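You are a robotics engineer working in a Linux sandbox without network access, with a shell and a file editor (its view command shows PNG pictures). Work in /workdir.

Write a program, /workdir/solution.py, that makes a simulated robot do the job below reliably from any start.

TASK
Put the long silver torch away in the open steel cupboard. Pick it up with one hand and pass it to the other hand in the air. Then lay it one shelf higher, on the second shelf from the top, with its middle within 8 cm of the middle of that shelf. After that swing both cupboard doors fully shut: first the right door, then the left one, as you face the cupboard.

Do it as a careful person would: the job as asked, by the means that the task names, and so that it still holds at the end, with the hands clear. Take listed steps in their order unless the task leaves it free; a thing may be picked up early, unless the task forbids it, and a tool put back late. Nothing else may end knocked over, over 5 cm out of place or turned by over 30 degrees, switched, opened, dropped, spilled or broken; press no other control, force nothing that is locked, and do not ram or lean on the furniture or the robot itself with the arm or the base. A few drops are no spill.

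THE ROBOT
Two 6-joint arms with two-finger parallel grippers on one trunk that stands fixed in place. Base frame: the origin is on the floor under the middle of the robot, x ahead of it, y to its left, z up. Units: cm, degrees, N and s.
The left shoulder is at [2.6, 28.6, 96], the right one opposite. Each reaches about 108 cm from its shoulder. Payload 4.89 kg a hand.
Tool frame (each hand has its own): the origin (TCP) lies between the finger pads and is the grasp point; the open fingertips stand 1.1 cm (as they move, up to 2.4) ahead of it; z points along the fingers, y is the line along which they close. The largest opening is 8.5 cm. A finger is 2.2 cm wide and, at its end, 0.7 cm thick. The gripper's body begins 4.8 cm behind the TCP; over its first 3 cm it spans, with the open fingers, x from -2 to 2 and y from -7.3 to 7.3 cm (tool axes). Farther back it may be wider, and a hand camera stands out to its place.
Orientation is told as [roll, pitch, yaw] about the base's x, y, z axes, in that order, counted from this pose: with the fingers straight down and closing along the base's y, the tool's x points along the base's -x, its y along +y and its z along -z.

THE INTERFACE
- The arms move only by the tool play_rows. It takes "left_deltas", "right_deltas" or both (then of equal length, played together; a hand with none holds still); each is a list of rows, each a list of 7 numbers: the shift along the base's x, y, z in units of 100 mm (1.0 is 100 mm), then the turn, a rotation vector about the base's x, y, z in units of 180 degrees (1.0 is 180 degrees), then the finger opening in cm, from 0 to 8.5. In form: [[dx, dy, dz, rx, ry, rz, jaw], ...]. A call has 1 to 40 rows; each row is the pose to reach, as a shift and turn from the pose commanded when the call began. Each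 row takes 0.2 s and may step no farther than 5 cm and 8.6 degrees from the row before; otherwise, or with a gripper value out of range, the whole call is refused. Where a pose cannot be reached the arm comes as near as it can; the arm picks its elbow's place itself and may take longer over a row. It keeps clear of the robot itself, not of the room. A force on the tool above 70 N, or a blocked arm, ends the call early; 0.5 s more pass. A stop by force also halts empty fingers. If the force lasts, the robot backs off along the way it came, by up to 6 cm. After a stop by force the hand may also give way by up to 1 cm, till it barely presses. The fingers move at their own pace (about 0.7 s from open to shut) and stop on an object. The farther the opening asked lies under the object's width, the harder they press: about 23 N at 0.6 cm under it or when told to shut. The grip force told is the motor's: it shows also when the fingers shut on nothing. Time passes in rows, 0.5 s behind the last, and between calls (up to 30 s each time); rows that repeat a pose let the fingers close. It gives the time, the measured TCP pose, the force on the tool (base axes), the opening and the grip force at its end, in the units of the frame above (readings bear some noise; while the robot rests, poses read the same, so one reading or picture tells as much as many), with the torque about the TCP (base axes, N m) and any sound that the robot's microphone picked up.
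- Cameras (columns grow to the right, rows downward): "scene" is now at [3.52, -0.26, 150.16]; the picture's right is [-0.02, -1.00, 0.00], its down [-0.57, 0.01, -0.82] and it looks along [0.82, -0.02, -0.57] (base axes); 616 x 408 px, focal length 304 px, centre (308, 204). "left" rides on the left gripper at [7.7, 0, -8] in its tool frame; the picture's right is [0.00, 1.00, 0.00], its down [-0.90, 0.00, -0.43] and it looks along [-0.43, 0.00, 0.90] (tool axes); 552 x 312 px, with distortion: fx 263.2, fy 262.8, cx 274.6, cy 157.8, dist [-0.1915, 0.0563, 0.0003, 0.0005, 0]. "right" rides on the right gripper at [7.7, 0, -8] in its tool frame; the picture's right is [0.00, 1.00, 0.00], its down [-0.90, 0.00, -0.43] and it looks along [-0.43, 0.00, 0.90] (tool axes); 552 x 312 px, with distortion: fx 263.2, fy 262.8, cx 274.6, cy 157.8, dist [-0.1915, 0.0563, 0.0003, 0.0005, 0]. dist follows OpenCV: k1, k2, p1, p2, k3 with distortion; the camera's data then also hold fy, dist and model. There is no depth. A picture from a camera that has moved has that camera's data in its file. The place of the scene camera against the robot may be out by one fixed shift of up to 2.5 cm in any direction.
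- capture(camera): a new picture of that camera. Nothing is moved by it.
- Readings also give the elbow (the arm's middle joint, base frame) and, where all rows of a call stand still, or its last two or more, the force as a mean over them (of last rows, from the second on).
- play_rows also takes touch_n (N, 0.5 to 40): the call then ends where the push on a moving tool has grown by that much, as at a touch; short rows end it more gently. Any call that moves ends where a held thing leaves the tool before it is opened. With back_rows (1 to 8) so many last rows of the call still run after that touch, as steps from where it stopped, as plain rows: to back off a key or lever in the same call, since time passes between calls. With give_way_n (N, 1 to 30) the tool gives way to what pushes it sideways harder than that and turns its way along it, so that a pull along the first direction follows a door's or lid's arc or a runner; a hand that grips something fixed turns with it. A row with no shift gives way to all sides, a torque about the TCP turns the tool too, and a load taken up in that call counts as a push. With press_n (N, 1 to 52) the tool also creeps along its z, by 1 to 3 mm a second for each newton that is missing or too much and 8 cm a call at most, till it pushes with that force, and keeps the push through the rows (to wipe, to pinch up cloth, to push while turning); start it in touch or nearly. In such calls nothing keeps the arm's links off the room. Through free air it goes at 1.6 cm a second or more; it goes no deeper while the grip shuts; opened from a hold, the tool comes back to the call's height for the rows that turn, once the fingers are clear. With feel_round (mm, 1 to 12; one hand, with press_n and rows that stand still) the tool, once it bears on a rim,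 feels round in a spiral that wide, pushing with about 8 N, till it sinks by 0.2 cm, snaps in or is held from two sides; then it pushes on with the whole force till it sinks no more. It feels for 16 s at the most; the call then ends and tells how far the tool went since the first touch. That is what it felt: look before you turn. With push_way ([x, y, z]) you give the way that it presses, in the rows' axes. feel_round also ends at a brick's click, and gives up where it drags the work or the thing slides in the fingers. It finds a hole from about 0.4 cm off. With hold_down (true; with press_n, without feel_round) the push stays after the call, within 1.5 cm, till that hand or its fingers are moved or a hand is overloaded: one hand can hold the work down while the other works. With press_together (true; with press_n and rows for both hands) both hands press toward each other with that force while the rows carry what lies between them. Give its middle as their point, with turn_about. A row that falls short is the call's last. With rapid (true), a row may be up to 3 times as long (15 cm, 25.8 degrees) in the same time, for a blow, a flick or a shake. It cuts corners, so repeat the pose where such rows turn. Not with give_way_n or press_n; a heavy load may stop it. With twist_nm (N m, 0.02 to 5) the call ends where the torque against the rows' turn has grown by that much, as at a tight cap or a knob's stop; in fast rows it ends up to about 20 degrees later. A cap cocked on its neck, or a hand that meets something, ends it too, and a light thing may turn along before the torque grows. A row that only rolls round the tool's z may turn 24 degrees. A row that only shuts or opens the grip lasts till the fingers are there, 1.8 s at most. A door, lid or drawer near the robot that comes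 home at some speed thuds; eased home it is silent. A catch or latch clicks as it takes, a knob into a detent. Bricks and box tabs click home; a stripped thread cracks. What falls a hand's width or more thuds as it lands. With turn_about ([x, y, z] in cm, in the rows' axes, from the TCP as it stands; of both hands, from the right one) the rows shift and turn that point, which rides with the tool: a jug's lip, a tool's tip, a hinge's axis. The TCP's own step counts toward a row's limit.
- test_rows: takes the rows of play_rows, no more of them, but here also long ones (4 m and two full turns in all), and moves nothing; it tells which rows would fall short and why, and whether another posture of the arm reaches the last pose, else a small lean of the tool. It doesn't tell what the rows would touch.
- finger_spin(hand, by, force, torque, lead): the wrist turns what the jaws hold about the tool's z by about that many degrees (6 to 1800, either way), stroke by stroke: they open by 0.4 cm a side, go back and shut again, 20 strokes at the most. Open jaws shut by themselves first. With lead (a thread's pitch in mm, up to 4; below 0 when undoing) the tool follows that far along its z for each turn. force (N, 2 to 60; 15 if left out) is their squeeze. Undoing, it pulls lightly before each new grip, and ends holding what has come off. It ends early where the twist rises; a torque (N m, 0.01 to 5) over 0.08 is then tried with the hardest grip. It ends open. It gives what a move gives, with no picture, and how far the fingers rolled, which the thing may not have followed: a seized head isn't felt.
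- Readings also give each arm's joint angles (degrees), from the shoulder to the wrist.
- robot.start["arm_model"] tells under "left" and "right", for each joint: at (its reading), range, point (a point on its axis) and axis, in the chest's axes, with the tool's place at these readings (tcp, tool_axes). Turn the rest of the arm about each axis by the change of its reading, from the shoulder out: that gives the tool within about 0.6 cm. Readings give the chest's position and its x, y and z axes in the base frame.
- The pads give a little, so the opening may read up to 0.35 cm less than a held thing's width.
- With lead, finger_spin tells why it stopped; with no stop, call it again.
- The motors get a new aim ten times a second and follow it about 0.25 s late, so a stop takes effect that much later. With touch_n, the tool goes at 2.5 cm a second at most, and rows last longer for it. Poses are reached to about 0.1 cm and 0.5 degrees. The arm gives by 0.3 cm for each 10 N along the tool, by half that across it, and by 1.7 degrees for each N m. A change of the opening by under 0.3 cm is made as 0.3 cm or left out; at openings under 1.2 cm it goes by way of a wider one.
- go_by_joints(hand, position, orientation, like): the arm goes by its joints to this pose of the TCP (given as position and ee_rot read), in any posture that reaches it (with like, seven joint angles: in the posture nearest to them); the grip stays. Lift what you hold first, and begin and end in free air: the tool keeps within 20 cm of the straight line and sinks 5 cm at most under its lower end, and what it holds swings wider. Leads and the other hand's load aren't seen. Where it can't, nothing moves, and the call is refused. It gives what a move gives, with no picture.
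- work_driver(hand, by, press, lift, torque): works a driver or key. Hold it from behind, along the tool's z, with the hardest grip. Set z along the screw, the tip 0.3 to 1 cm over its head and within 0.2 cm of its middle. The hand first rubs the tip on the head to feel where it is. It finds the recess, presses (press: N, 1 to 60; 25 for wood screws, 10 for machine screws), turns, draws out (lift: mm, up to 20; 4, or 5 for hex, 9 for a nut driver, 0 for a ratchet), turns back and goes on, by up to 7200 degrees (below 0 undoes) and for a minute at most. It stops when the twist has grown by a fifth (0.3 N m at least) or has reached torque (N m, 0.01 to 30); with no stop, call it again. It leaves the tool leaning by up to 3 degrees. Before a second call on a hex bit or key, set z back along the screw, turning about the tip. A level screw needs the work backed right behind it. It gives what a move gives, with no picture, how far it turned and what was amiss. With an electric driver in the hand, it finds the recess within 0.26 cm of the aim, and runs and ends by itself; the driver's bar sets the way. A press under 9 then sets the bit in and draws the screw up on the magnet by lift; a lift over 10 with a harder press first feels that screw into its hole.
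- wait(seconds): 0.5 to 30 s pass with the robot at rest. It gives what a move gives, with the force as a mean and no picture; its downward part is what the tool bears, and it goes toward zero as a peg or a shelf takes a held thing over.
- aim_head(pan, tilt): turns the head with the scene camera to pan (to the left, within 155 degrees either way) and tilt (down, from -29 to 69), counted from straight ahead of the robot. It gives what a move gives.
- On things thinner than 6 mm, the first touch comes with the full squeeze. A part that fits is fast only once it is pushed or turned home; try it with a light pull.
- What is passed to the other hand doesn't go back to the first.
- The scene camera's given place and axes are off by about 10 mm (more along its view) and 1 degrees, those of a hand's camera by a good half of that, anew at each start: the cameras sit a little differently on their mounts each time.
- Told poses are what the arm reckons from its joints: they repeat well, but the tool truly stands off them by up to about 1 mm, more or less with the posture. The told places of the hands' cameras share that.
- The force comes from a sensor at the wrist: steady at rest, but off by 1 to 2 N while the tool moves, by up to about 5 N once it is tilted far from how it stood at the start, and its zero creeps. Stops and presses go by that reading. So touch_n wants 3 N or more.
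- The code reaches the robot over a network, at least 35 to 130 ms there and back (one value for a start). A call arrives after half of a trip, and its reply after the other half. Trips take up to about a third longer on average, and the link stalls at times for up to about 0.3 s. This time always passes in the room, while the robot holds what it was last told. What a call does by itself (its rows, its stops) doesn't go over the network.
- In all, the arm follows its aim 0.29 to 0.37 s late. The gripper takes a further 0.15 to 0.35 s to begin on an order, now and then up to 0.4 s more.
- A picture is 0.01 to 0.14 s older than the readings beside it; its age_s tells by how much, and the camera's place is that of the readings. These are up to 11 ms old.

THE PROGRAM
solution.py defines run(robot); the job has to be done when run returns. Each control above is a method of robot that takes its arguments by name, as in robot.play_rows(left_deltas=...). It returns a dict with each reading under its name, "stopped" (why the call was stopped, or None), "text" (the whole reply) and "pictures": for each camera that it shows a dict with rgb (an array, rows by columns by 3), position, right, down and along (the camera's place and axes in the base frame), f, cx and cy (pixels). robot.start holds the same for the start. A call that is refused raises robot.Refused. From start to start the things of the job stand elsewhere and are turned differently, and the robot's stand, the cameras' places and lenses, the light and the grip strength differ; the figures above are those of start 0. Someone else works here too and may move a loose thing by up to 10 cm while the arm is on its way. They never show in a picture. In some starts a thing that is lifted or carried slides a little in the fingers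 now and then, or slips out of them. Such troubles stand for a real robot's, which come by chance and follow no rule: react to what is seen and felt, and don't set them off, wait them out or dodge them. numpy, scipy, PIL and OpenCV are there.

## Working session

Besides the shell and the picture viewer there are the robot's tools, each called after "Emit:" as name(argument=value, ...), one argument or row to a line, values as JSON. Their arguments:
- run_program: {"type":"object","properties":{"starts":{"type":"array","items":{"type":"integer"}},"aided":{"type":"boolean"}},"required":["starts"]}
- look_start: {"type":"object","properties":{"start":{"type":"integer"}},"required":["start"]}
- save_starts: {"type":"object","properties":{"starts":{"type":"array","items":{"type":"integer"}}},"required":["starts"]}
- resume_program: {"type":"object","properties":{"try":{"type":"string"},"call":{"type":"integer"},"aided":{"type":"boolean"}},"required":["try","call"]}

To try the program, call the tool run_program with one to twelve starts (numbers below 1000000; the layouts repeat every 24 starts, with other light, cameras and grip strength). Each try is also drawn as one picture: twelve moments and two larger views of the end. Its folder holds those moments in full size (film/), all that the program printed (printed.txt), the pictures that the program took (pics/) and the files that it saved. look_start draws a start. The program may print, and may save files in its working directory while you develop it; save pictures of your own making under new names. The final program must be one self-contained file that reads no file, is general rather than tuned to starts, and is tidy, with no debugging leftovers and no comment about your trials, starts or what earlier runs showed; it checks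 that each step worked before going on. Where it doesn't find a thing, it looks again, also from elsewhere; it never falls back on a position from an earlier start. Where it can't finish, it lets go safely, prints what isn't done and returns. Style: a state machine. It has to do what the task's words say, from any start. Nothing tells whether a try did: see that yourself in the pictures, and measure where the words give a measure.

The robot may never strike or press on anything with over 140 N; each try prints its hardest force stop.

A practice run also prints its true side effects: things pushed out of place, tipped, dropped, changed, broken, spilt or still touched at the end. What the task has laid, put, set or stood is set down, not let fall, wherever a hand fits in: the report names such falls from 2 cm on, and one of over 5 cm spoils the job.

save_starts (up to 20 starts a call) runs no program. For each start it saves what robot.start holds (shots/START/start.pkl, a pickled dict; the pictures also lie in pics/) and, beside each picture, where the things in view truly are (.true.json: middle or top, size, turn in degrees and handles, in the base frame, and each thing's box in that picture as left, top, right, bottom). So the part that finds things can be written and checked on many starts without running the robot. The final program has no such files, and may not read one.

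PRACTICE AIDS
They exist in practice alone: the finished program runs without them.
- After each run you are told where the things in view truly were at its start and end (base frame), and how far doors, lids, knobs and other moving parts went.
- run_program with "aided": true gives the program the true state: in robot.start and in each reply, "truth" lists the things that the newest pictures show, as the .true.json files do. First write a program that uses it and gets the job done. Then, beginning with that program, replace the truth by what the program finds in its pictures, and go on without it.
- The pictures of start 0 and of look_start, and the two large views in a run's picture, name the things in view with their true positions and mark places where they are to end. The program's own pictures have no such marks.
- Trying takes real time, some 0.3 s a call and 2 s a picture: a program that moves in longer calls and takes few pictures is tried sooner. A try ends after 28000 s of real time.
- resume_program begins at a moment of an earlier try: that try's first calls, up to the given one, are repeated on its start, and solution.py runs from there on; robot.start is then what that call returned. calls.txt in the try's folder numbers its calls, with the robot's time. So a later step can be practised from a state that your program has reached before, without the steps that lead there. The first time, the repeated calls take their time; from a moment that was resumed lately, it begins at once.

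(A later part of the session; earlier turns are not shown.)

```bash
cd /workdir && cat tools/train.py dev/debug.py dev/cheat.py tools/d.py tools/fake.py tools/show_fit.py tools/show_raw.py
```

```text
from d import *
import lib,glob,os
from scipy.optimize import minimize
from scipy.special import logsumexp
names=list(GROUPS); K=len(names)
def files(pat='runs/01[012]*'):
    return sorted(f for f in glob.glob(f'/workdir/{pat}/*.pkl') if f.endswith(('torch.pkl','hold.pkl')))
class Sample:
    def __init__(s,f):
        s.f=f.split('runs/')[1][:-4]; a,out,true=dump(f); s.ok=bool(true); s.hold='hold' in f
        if not s.ok: return
        s.views=a[0] if isinstance(a[0],list) else [a[0]]
        if s.hold:
            if len(true)<5 or pad_touch(true[4],4.0)[0]<0.3: s.ok=False; return
            s.tcp,s.rot=a[1],a[2]; s.true=[np.array(true[4])]; s.sights=[hand_sight(v,a[1]) for v in s.views]; s.exp=np.array(a[3])
        else:
            s.level=a[2]; s.cup=a[1]; s.things=a[3]; s.wide='refind' not in f
            if abs(true[0][2]-s.level)>5: s.ok=False; return
            y=np.radians(true[1]); n=np.array([-np.sin(y),np.cos(y)]); k=np.sin(np.radians(true[2]))
            s.true=[np.r_[np.array(true[0][:2])-0.28*k*g*n,y+0.057*k*g] for g in(-1,1)]
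            s.sights=[shelf_sight(v,a[1],a[2],a[3],np.linalg.norm(v.eye-true[0])) for v in s.views]
    def place(s,p): return held(p,s.tcp,s.rot) if s.hold else lying(p,s.level)
    def feats(s,p,blur): return sum(g.features(*s.place(p),blur) for g in s.sights)
    def err(s,p):
        m,ax=s.place(p); e=[]
        for t in s.true:
            m0,a0=s.place(t); e.append(np.maximum(*[np.linalg.norm(m-m0+k*(ax-a0),axis=-1) for k in(-6,6)]))
        return np.min(e,0)
    def candidates(s,w,blur,rng):
        t=s.true[0]; sc=lambda p,b=blur:s.feats(p,b)@w
        sp=np.array([1,0.6,0.1]) if s.hold else np.array([1,1,0.1])
        if s.hold: wide=t+rng.uniform([-6,-2,-1],[6,2,1],(1500,3)); wide=wide[pad_touch(wide,4.0)[0]>0.2]
        else:
            wide=t+rng.normal(size=(1500,3))*[5,5,0.3]+np.outer(rng.integers(2,size=1500),[0,0,np.pi])
            if s.wide: g=shelf_grid(s.cup,0,1.5); wide=np.vstack([wide,np.column_stack([g[:,:2],rng.uniform(-3.2,3.2,len(g))])])
        v=sc(wide,0.45); starts=list(s.true)+([] if s.hold else [t+[0,0,np.pi]])+list(wide[np.argsort(-v)[:40:8]])
        out=[t+rng.normal(size=(120,3))*sp*0.25,t+rng.normal(size=(100,3))*sp,wide[np.argsort(-v)[:30]]]
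        for i,st in enumerate(starts):
            if i>=len(s.true): st=climb(lambda p:sc(p,0.45),st,sp,rng,2,50)[0]
            b=climb(sc,st,sp*0.25,rng,3,50)[0]; out.append(b+rng.normal(size=(12,3))*sp*0.1*(np.arange(12)>0)[:,None])
        P=np.vstack(out); return s.feats(P,blur),s.err(P)
def fit(data,w0,use,l2=0.5):
    def loss(x):
        w=np.zeros(len(w0)); w[use]=x; L=l2*(x**2).sum(); g=2*l2*x
        for F,e,tol in data:
            sc=F@w; good=e<tol
            if not good.any(): continue
            a=sc+2.0*np.clip(e-tol,0,2); la=logsumexp(a); lg=logsumexp(sc[good]); d=la-lg; k=1/(1+d/6)
            L+=6*np.log1p(d/6); g=g+k*(np.exp(a-la)@F-np.exp(sc[good]-lg)@F[good])[use]
        return L,g
    r=minimize(loss,w0[use],jac=True,method='L-BFGS-B'); w=np.zeros(len(w0)); w[use]=r.x; return w,r.fun
def report(S,data,w):
    E=np.array([e[(F@w).argmax()] for F,e,_ in data]); 
    for kind in(False,True):
        k=np.array([s.hold==kind for s in S]); print('hold' if kind else 'shelf',k.sum(),np.percentile(E[k],[50,80,90,95,100]),(E[k]>1).sum())
    return [(s.f[4:],round(float(e),1)) for s,e in zip(S,E) if e>1]
def show(w):
    for i,n in enumerate(names): print(f'{n:9s}',w[[i,K+i,2*K+i]])
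    print('switch',w[-1])
if __name__=='__main__':
    blur=float(sys.argv[1])
    if len(sys.argv)>2: lib.GRAIN,lib.FLOOR,lib.HALO=map(float,sys.argv[2:5])
    rng=np.random.default_rng(0); fs=files(); fs=[f for i,f in enumerate(fs) if 'probe' not in f or i%2]
    w=np.zeros(3*K+1); w[:8]=0.6; w[-1]=2
    if os.path.exists('/workdir/dev/w.npy'): w=np.load('/workdir/dev/w.npy')
    use=np.array([i for i in range(3*K+1) if i%K!=K-1 or i==3*K]); old=None
    for it in range(2):
        data=[];S=[]
        for f in fs:
            s=Sample(f)
            if s.ok: data.append((*s.candidates(w,blur,rng),0.45 if s.hold else 0.6)); s.sights=s.views=None; S.append(s)
        print('before',report(S,data,w))
        if old: data=[(np.vstack([a[0],b[0]]),np.r_[a[1],b[1]],a[2]) for a,b in zip(data,old)]
        old=data; w,L=fit(data,w,use); print('loss',L,report(S,data,w),flush=True)
    show(w); np.save(f'/workdir/dev/w_{"_".join(sys.argv[1:])}.npy',w); pickle.dump(([(s.f,s.hold) for s in S],data),open(f'/tmp/data_{blur}.pkl','wb'))


# ---- dev-only logging
import time as _time, pickle as _pickle, functools as _ft
np.set_printoptions(precision=2, suppress=True, linewidth=200)
_T = {'truth': {}, 'job': None, 'n': 0}
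_note = Arms.note
def _note2(self, reply):
    for t in reply.get('truth') or []:
        _T['truth'][t['name']] = t
    if reply.get('stopped'):
        print('      stopped:', reply['stopped'][:110], '| t', reply.get('clock'), [reply[h + '_contact_force'] for h in HANDS])
    for line in reply.get('text', '').split('\n'):
        if any(w in line for w in ('sound', 'heard', 'thud', 'click')):
            print('      SOUND', line[:200])
    return _note(self, reply)
Arms.note = _note2
def _true():
    t = _T['truth'].pop('torch', None)
    return t and (t['centre'], t['yaw'], t['tilt'], t['foot_top_z'])
from scipy.optimize import least_squares as _ls
def _true_hold(t, tcp, rot, exp):
    c, yaw, tilt, ft = t
    def res(p):
        m, ax = held(p[:3], tcp, rot); m = m + p[4] * rot[:, 1]
        n = np.cross(ax, rot[:, 1]); up = np.cos(p[3]) * n + np.sin(p[3]) * rot[:, 1]
        x = unit(ax - TORCH_LEAN * up); z = unit(up + TORCH_LEAN * ax); y = np.cross(z, x)
        ext = 16.85 * abs(x[2]) + 4.4 * abs(y[2]) + 4.5 * abs(z[2])
        return np.r_[(m + 0.28 * z - c) / 0.1, wrap(np.arctan2(x[1], x[0]) - np.radians(yaw)) * np.hypot(x[0], x[1]) / 0.015, (np.arccos(z[2]) - np.radians(tilt)) / 0.015,
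                     (ext - ft[1] + ft[0]) / 0.15, p[4] / 0.15, (p[:3] - exp) / [3, 2, 0.5]]
    best = min((_ls(res, [exp[0], exp[1], exp[2] + da, r, 0]) for r in np.arange(0.3, 6.2, 1.05) for da in (0, -0.6, 0.6)), key=lambda o: o.cost)
    return best.x[:3], best.cost, best.x[3]
def _hs(h):
    b, f, l = pad_touch(h, hold_width(h)); return f'[{h[0]:.2f} {h[1]:.2f} {np.degrees(h[2]):.0f}|b{b:.1f} {f:.1f}..{l:.1f}]'
def _wrap_state(name):
    f = getattr(Job, name)
    @_ft.wraps(f)
    def g(self, *a, **k):
        _T['job'] = self
        t0 = _time.time()
        print(f'[{self.arms.readings["clock"]:.0f}] {name} hand={self.hand} holder={self.holder}')
        out = f(self, *a, **k)
        if name == 'survey' and self.cupboard: print('   cupboard', round(self.cupboard.x, 2), round(self.cupboard.y, 2), np.degrees([self.cupboard.yaw, *self.cupboard.doors.values()]), len(self.things))
        if name == 'search': print('   cupboard', round(self.cupboard.x, 2), round(self.cupboard.y, 2), np.degrees([self.cupboard.yaw, *self.cupboard.doors.values()]), [np.round(self.cupboard.from_base([t[0], t[1], 0])[:2]).astype(int).tolist() for t in self.things])
        if name == 'choose' and self.reach: print('   reach', self.hand, round(self.reach.worth, 1), _hs(self.reach.hold), self.after_pick.__name__)
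        if name == 'offer' and self.passing: print('   passing', _hs(self.passing.hold), self.arms.pose(self.holder)[0])
        return out
    setattr(Job, name, g)
for _n in 'survey search choose widen approach pick relay offer take_over lay shut_door withdraw recover'.split():
    _wrap_state(_n)
def _dump(kind, data):
    _T['n'] += 1
    def slim(v):
        if isinstance(v, View):
            d = dict(v.__dict__); d['_slopes'] = {}; d['rgb'] = v.rgb.astype(np.uint8); d.pop('light'); d['mount'] = v.mount.copy(); return ('View', d)
        if isinstance(v, Cupboard): return ('Cupboard', dict(v.__dict__, doors=dict(v.doors)))
        if isinstance(v, (list, tuple)): return [slim(x) for x in v]
        return None if isinstance(v, np.random.Generator) else v
    _pickle.dump(slim(data), open(f'{_T["n"]:02d}_{kind}.pkl', 'wb'))
def _log(name, show):
    f = globals()[name]
    def g(*a, **k):
        out = f(*a, **k); true = _true()
        if name == 'find_hold' and true:
            th = _true_hold(true, a[1], a[2], np.array(a[3], float)); true = true + (th[0], th[2])
            print('  ', name, show(a, out), '| true', _hs(th[0]), round(th[1], 1))
        else: print('  ', name, show(a, out), '| true', true)
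        _T['last'] = true
        _dump(name, (a, out, true))
        return out
    globals()[name] = g
_log('find_torch', lambda a, o: (o[0][:2], np.degrees(wrap(o[0][2])).round(1), np.round(o[1], 2)))
_log('refind_torch', lambda a, o: (o[0][:2], np.degrees(wrap(o[0][2])).round(1), round(float(o[1]), 2)))
def _sh(a, o): return f'{_hs(a[3])} -> {_hs(o[0])} m {np.round(o[1], 2)}'
_log('find_hold', _sh)
_swing = Job.swing
def _swing2(self, *a):
    out = _swing(self, *a); print('   swing', a[:2], out and np.degrees(out)); return out
Job.swing = _swing2
_play = Arms.play
def _play2(self, hand, tcps, rots, jaw=None, **o):
    try:
        out = _play(self, hand, tcps, rots, jaw, **o)
    except Exception:
        print('      REFUSED at', self.pose(hand)[0], np.degrees(self.joints(hand)), 'first', tcps[0], np.degrees(inverse(hand, tcps[0], rots[0]))); raise
    t, r = self.pose(hand)
    e, a = np.linalg.norm(t - tcps[-1]), np.degrees(Rotation.from_matrix(r @ rots[-1].T).magnitude())
    dq = np.degrees(np.abs(self.joints(hand) - inverse(hand, t, r)).max())
    if not out and (e > 0.4 or a > 1.2 or not dq < 3): print(f'      OFF {hand} {e:.2f} cm {a:.1f} deg dq {dq:.1f} q', np.degrees(self.joints(hand)), 'want', np.degrees(inverse(hand, tcps[-1], rots[-1])), self.readings['text'].split('\n')[-1][:150])
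    return out
Arms.play = _play2

# ---- dev-only: the truth in place of the fits
def _cheat(name):
    f = globals()[name]
    def g(*a, **k):
        out = f(*a, **k); t = _T['last']
        if name == 'find_hold':
            return (t[4] if t else np.array(a[3], float)), 1.0
        level = a[2]
        if not t or abs(t[0][2] - level) > 5: return out[0], ([0.0] if name == 'find_torch' else 0.0)
        pose = np.array([*t[0][:2], np.radians(t[1])])
        return pose, ([1.0] if name == 'find_torch' else 1.0)
    globals()[name] = g
for _n in ('find_torch', 'refind_torch', 'find_hold'): _cheat(_n)
_check = Job.check
def _check2(self, stopped):
    if self.holder:
        h = self.holder; v = self.eyes.take(h); t = _true()
        if t:
            th = _true_hold(t, *self.arms.pose(h), np.array(self.hold, float))
            if th[1] < 5: _dump('probe_hold', (([v], *self.arms.pose(h), self.hold), None, t + (th[0], th[2])))
            print(f'      probe t{self.arms.readings["clock"]:.0f} {h} w{self.arms.width(h):.2f} F{self.arms.readings[h + "_grasp_force"]:.0f}', _hs(self.hold), 'true', _hs(th[0]), round(th[1], 1), t[0])
        else: print('      probe: no torch', self.arms.width(h))
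    return _check(self, stopped)
Job.check = _check2

def _stop(self): return None
_stop.__name__ = 'shut_door'
Job.shut_door = _stop
import sys,json,pickle,time
sys.path.insert(0,'/workdir/tools')
from lib import *
from mont import mont
np.set_printoptions(precision=2,suppress=True,linewidth=170)
class Fake:
    def __init__(s,st): s.start=st
def shot(s):
    st=pickle.load(open(f'/workdir/shots/{s}/start.pkl','rb'))
    arms=Arms(Fake(st)); eyes=Eyes(arms)
    views=[eyes.view(n,st['pictures'][n]) for n in ('scene','left','right')]
    tr={t['name']:t for t in json.load(open(f'/workdir/shots/{s}/pics/000_scene.true.json'))['things']}
    top=tr['second supply cupboard shelf']['top']
    return arms,eyes,views,Cupboard(top[0],top[1],0,{h:np.radians(100) for h in HANDS}),tr['torch']
def big(v,s=2,gain=None):
    im=v.rgb[:,:,::-1]; gain=gain or 110/np.median(im)
    return cv2.resize(np.clip(im*gain,0,255).astype(np.uint8),None,fx=s,fy=s,interpolation=cv2.INTER_CUBIC)
def dots(im,px,s=2,c=(0,255,0),r=1):
    for p in np.reshape(px,(-1,2)):
        if np.isfinite(p).all() and p[0]>-50 and np.abs(p).max()<5000: cv2.circle(im,tuple(int(round(x)) for x in ((p+.5)*s-.5)*8),int(r*8),c,-1,cv2.LINE_AA,3)
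    return im
def draw_things(im,v,things,s):
    for x,y,hx,hy,lo,hi,yaw,r in things:
        a=np.linspace(0,6.283,28)
        if r: P=np.array([(x+r*np.cos(t),y+r*np.sin(t),z) for t in a for z in(lo,hi)])
        else:
            c=np.array([(-1,-1),(1,-1),(1,1),(-1,1),(-1,-1)])*[hx,hy]; e=np.vstack([np.linspace(c[i],c[i+1],10) for i in range(4)])@turn(2,yaw)[:2,:2].T+[x,y]
            P=np.array([(*p,z) for p in e for z in(lo,hi)])
        dots(im,v.project(P),s,(0,255,255),0.8)
    return im
def unslim(v):
    if isinstance(v,tuple) and len(v)==2 and isinstance(v[0],str):
        if v[0]=='View':
            o=View.__new__(View); o.__dict__.update(v[1]); o.rgb=o.rgb.astype(np.float32); o.light=np.log(o.rgb.mean(2)+12.0); return o
        o=Cupboard.__new__(Cupboard); o.__dict__.update(v[1]); return o
    if isinstance(v,list): return [unslim(x) for x in v]
    return v
def dump(p): return unslim(pickle.load(open(p,'rb')))
"""kinematic stand-in: checks the planners on all layouts, with perfect perception"""
import sys,pickle,json,time
sys.path.insert(0,'/workdir/tools')
import lib
from lib import *
np.set_printoptions(precision=1,suppress=True,linewidth=200)
THINGS=pickle.load(open('/workdir/dev/things.pkl','rb'))
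class Robot:
    class Refused(Exception): pass
    def __init__(s,n,shift=None):
        s.start=pickle.load(open(f'/workdir/shots/{n}/start.pkl','rb')); s.r={k:v for k,v in s.start.items() if k!='pictures'}
        tr={t['name']:t for t in json.load(open(f'/workdir/shots/{n}/pics/000_scene.true.json'))['things']}
        top=tr['second supply cupboard shelf']['top']; s.cup=Cupboard(top[0],top[1],0,{h:np.radians(100) for h in HANDS})
        s.pose=np.array([*tr['torch']['centre'][:2],np.radians(tr['torch']['yaw'])]); s.things=THINGS[n]; s.job=None; s.t=0
    def reply(s,stopped=None): return dict(s.r,stopped=stopped,text='',clock=s.t)
    def wait(s,**k): return s.reply()
    def aim_head(s,**k): return s.reply()
    def play_rows(s,touch_n=None,**k):
        (key,rows),=k.items(); h=key.split('_')[0]; rows=np.array(rows)
        if not np.isfinite(rows).all(): raise s.Refused('nan')
        tcp=np.array(s.r[h+'_position']); rot=Rotation.from_euler('xyz',s.r[h+'_ee_rot'],degrees=True).as_matrix()@FINGERS_DOWN
        T=np.vstack([tcp,tcp+rows[:,:3]*10]); R=np.concatenate([rot[None],Rotation.from_rotvec(rows[:,3:6]*np.pi).as_matrix()@rot])
        if np.linalg.norm(np.diff(T,axis=0),axis=1).max()>5 or Rotation.from_matrix(R[1:]@R[:-1].swapaxes(1,2)).magnitude().max()>np.radians(8.6): raise s.Refused('step')
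        stopped=None; last=len(T)-1
        if touch_n and touch_n>=15: last-=8; stopped='touch'
        elif touch_n and s.job.holder==h: last-=5; stopped='touch'
        q=inverse(h,T[:last+1],R[:last+1])
        if not np.isfinite(q[1:]).all(): print('      OUT OF FAMILY',h,np.degrees(q[0]))
        qq=q[np.isfinite(q[:,0])][-1]
        s.t+=0.2*len(rows)+0.6
        s.r[h+'_position']=T[last]; s.r[h+'_ee_rot']=Rotation.from_matrix(R[last]@FINGERS_DOWN).as_euler('xyz',degrees=True); s.r[h+'_joint angles']=np.insert(np.degrees(qq),2,0)
        jaw=rows[-1,6]; j=s.job
        if jaw==0 and not j.laid:
            if j.holder==h: jaw=hold_width(j.hold)
            elif j.holder: jaw=hold_width(j.passing.hold)
            elif j.reach and j.hand==h and np.linalg.norm(T[last]-j.reach.at[0])<1: jaw=hold_width(j.reach.hold)
        s.r[h+'_gripper_width']=jaw
        return s.reply(stopped)
def trial(n,seed=0,verbose=False,prep=None):
    r=Robot(n)
    if prep: prep(r)
    lib.Eyes.take=lambda s,name:type('V',(),{'name':name})(); lib.Eyes.view=lambda s,name,p:type('V',(),{'name':name})()
    lib.find_fingers=lambda *a:1.0; lib.fit_cupboard=lambda *a:1.0; lib.locate_cupboard=lambda *a:r.cup; lib.find_things=lambda *a:list(r.things)
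    lib.find_torch=lambda v,c,level,*a:(r.pose,[1.0]); 
    def refind(v,c,l,t,pose,rng): r.pose=pose; return pose,1.0
    lib.refind_torch=refind; lib.find_hold=lambda v,t,ro,e,rng:(np.array(e),1.0)
    log=[]
    class J(Job):
        def __init__(s,robot):
            super().__init__(robot); r.job=s; s.rng=np.random.default_rng(seed)
    for name in 'survey search choose widen approach pick relay offer take_over lay shut_door withdraw recover'.split():
        def mk(name):
            def f(s):
                log.append(name+(':'+s.hand[0] if name in('pick','lay') else '')); t0=time.time()
                try: return getattr(Job0,name)(s)
                except Blocked:
                    print('   blocked in',name,[np.degrees(s.arms.joints(h)) for h in HANDS]); raise
                finally:
                    if verbose: print('  ',name,round(time.time()-t0,1))
            f.__name__=name; return f
        setattr(J,name,mk(name))
    lib.Job=J; t0=time.time()
    lib.run(r); lib.Job=Job0
    print(n,seed,'OK' if log[-1]=='withdraw' else 'FAIL',f'cpu {time.time()-t0:.0f} sim {r.t:.0f}',' '.join(log[2:]),flush=True)
    return r
Job0=lib.Job
if __name__=='__main__':
    for n in sys.argv[2:]: trial(int(n),int(sys.argv[1]),len(sys.argv)==3)
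from d import *
ims=[]
for p in sys.argv[1:]:
    a,out,true=dump(p)
    views=a[0] if isinstance(a[0],list) else [a[0]]
    for v in views:
        im=big(v,1.4 if v.name!='scene' else 1.07)
        if 'hold' in p:
            dots(im,v.project(torch_outline(*held(out[0],a[1],a[2]),v.eye)[0]),im.shape[1]/v.size[0],(0,0,255),1.3)
        else:
            s=im.shape[1]/v.size[0]
            dots(im,v.project(torch_outline(*lying(out[0],a[2]),v.eye)[0]),s,(0,0,255),1.3)
            if true: dots(im,v.project(torch_outline(*lying([*true[0][:2],np.radians(true[1])],a[2]),v.eye)[0]),s,(0,255,0),1.3)
        cv2.putText(im,p.split('runs/')[-1],(5,15),0,0.5,(0,255,255),1)
        ims.append(im)
mont(ims,2,'/tmp/m.png')
from d import *
ims=[]
for p in sys.argv[2:]:
    a,out,true=dump(p)
    views=a[0] if isinstance(a[0],list) else [a[0]]
    for v in views:
        if v.name=='scene' and sys.argv[1]=='h': continue
        im=big(v,1.0 if v.name!='scene' else 0.765)
        cv2.putText(im,p.split('start')[-1],(25,15),0,0.5,(0,255,255),1)
        ims.append(im)
mont(ims,3,'/tmp/m.png')
```

```bash
cd /workdir/tools && ls ../runs/012_start31 ../runs/012_start36 ../dev; python show_raw.py h ../runs/012_start31/*torch.pkl $(ls ../runs/012_start31/*find_hold.pkl) $(ls ../runs/012_start36/*find_hold.pkl | head -2)
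```

```text
../dev:
cheat.py
debug.py
explore1.py
explore2.py
explore3.py
things.pkl
w_0.1.npy
w_0.1_2.5_0.01_0.0.npy

../runs/012_start31:
01_find_torch.pkl
02_refind_torch.pkl
03_probe_hold.pkl
04_probe_hold.pkl
05_probe_hold.pkl
06_find_hold.pkl
07_probe_hold.pkl
08_find_hold.pkl
09_probe_hold.pkl
10_probe_hold.pkl
11_find_hold.pkl
12_probe_hold.pkl
13_probe_hold.pkl
14_refind_torch.pkl
calls.txt
film
film.png
log.txt
pics
printed.txt
solution.py

../runs/012_start36:
01_find_torch.pkl
02_refind_torch.pkl
03_probe_hold.pkl
04_find_torch.pkl
05_refind_torch.pkl
06_probe_hold.pkl
07_probe_hold.pkl
08_probe_hold.pkl
09_find_hold.pkl
10_probe_hold.pkl
11_find_hold.pkl
12_probe_hold.pkl
13_probe_hold.pkl
14_find_hold.pkl
15_probe_hold.pkl
16_probe_hold.pkl
17_refind_torch.pkl
calls.txt
film
film.png
log.txt
pics
printed.txt
solution.py
```

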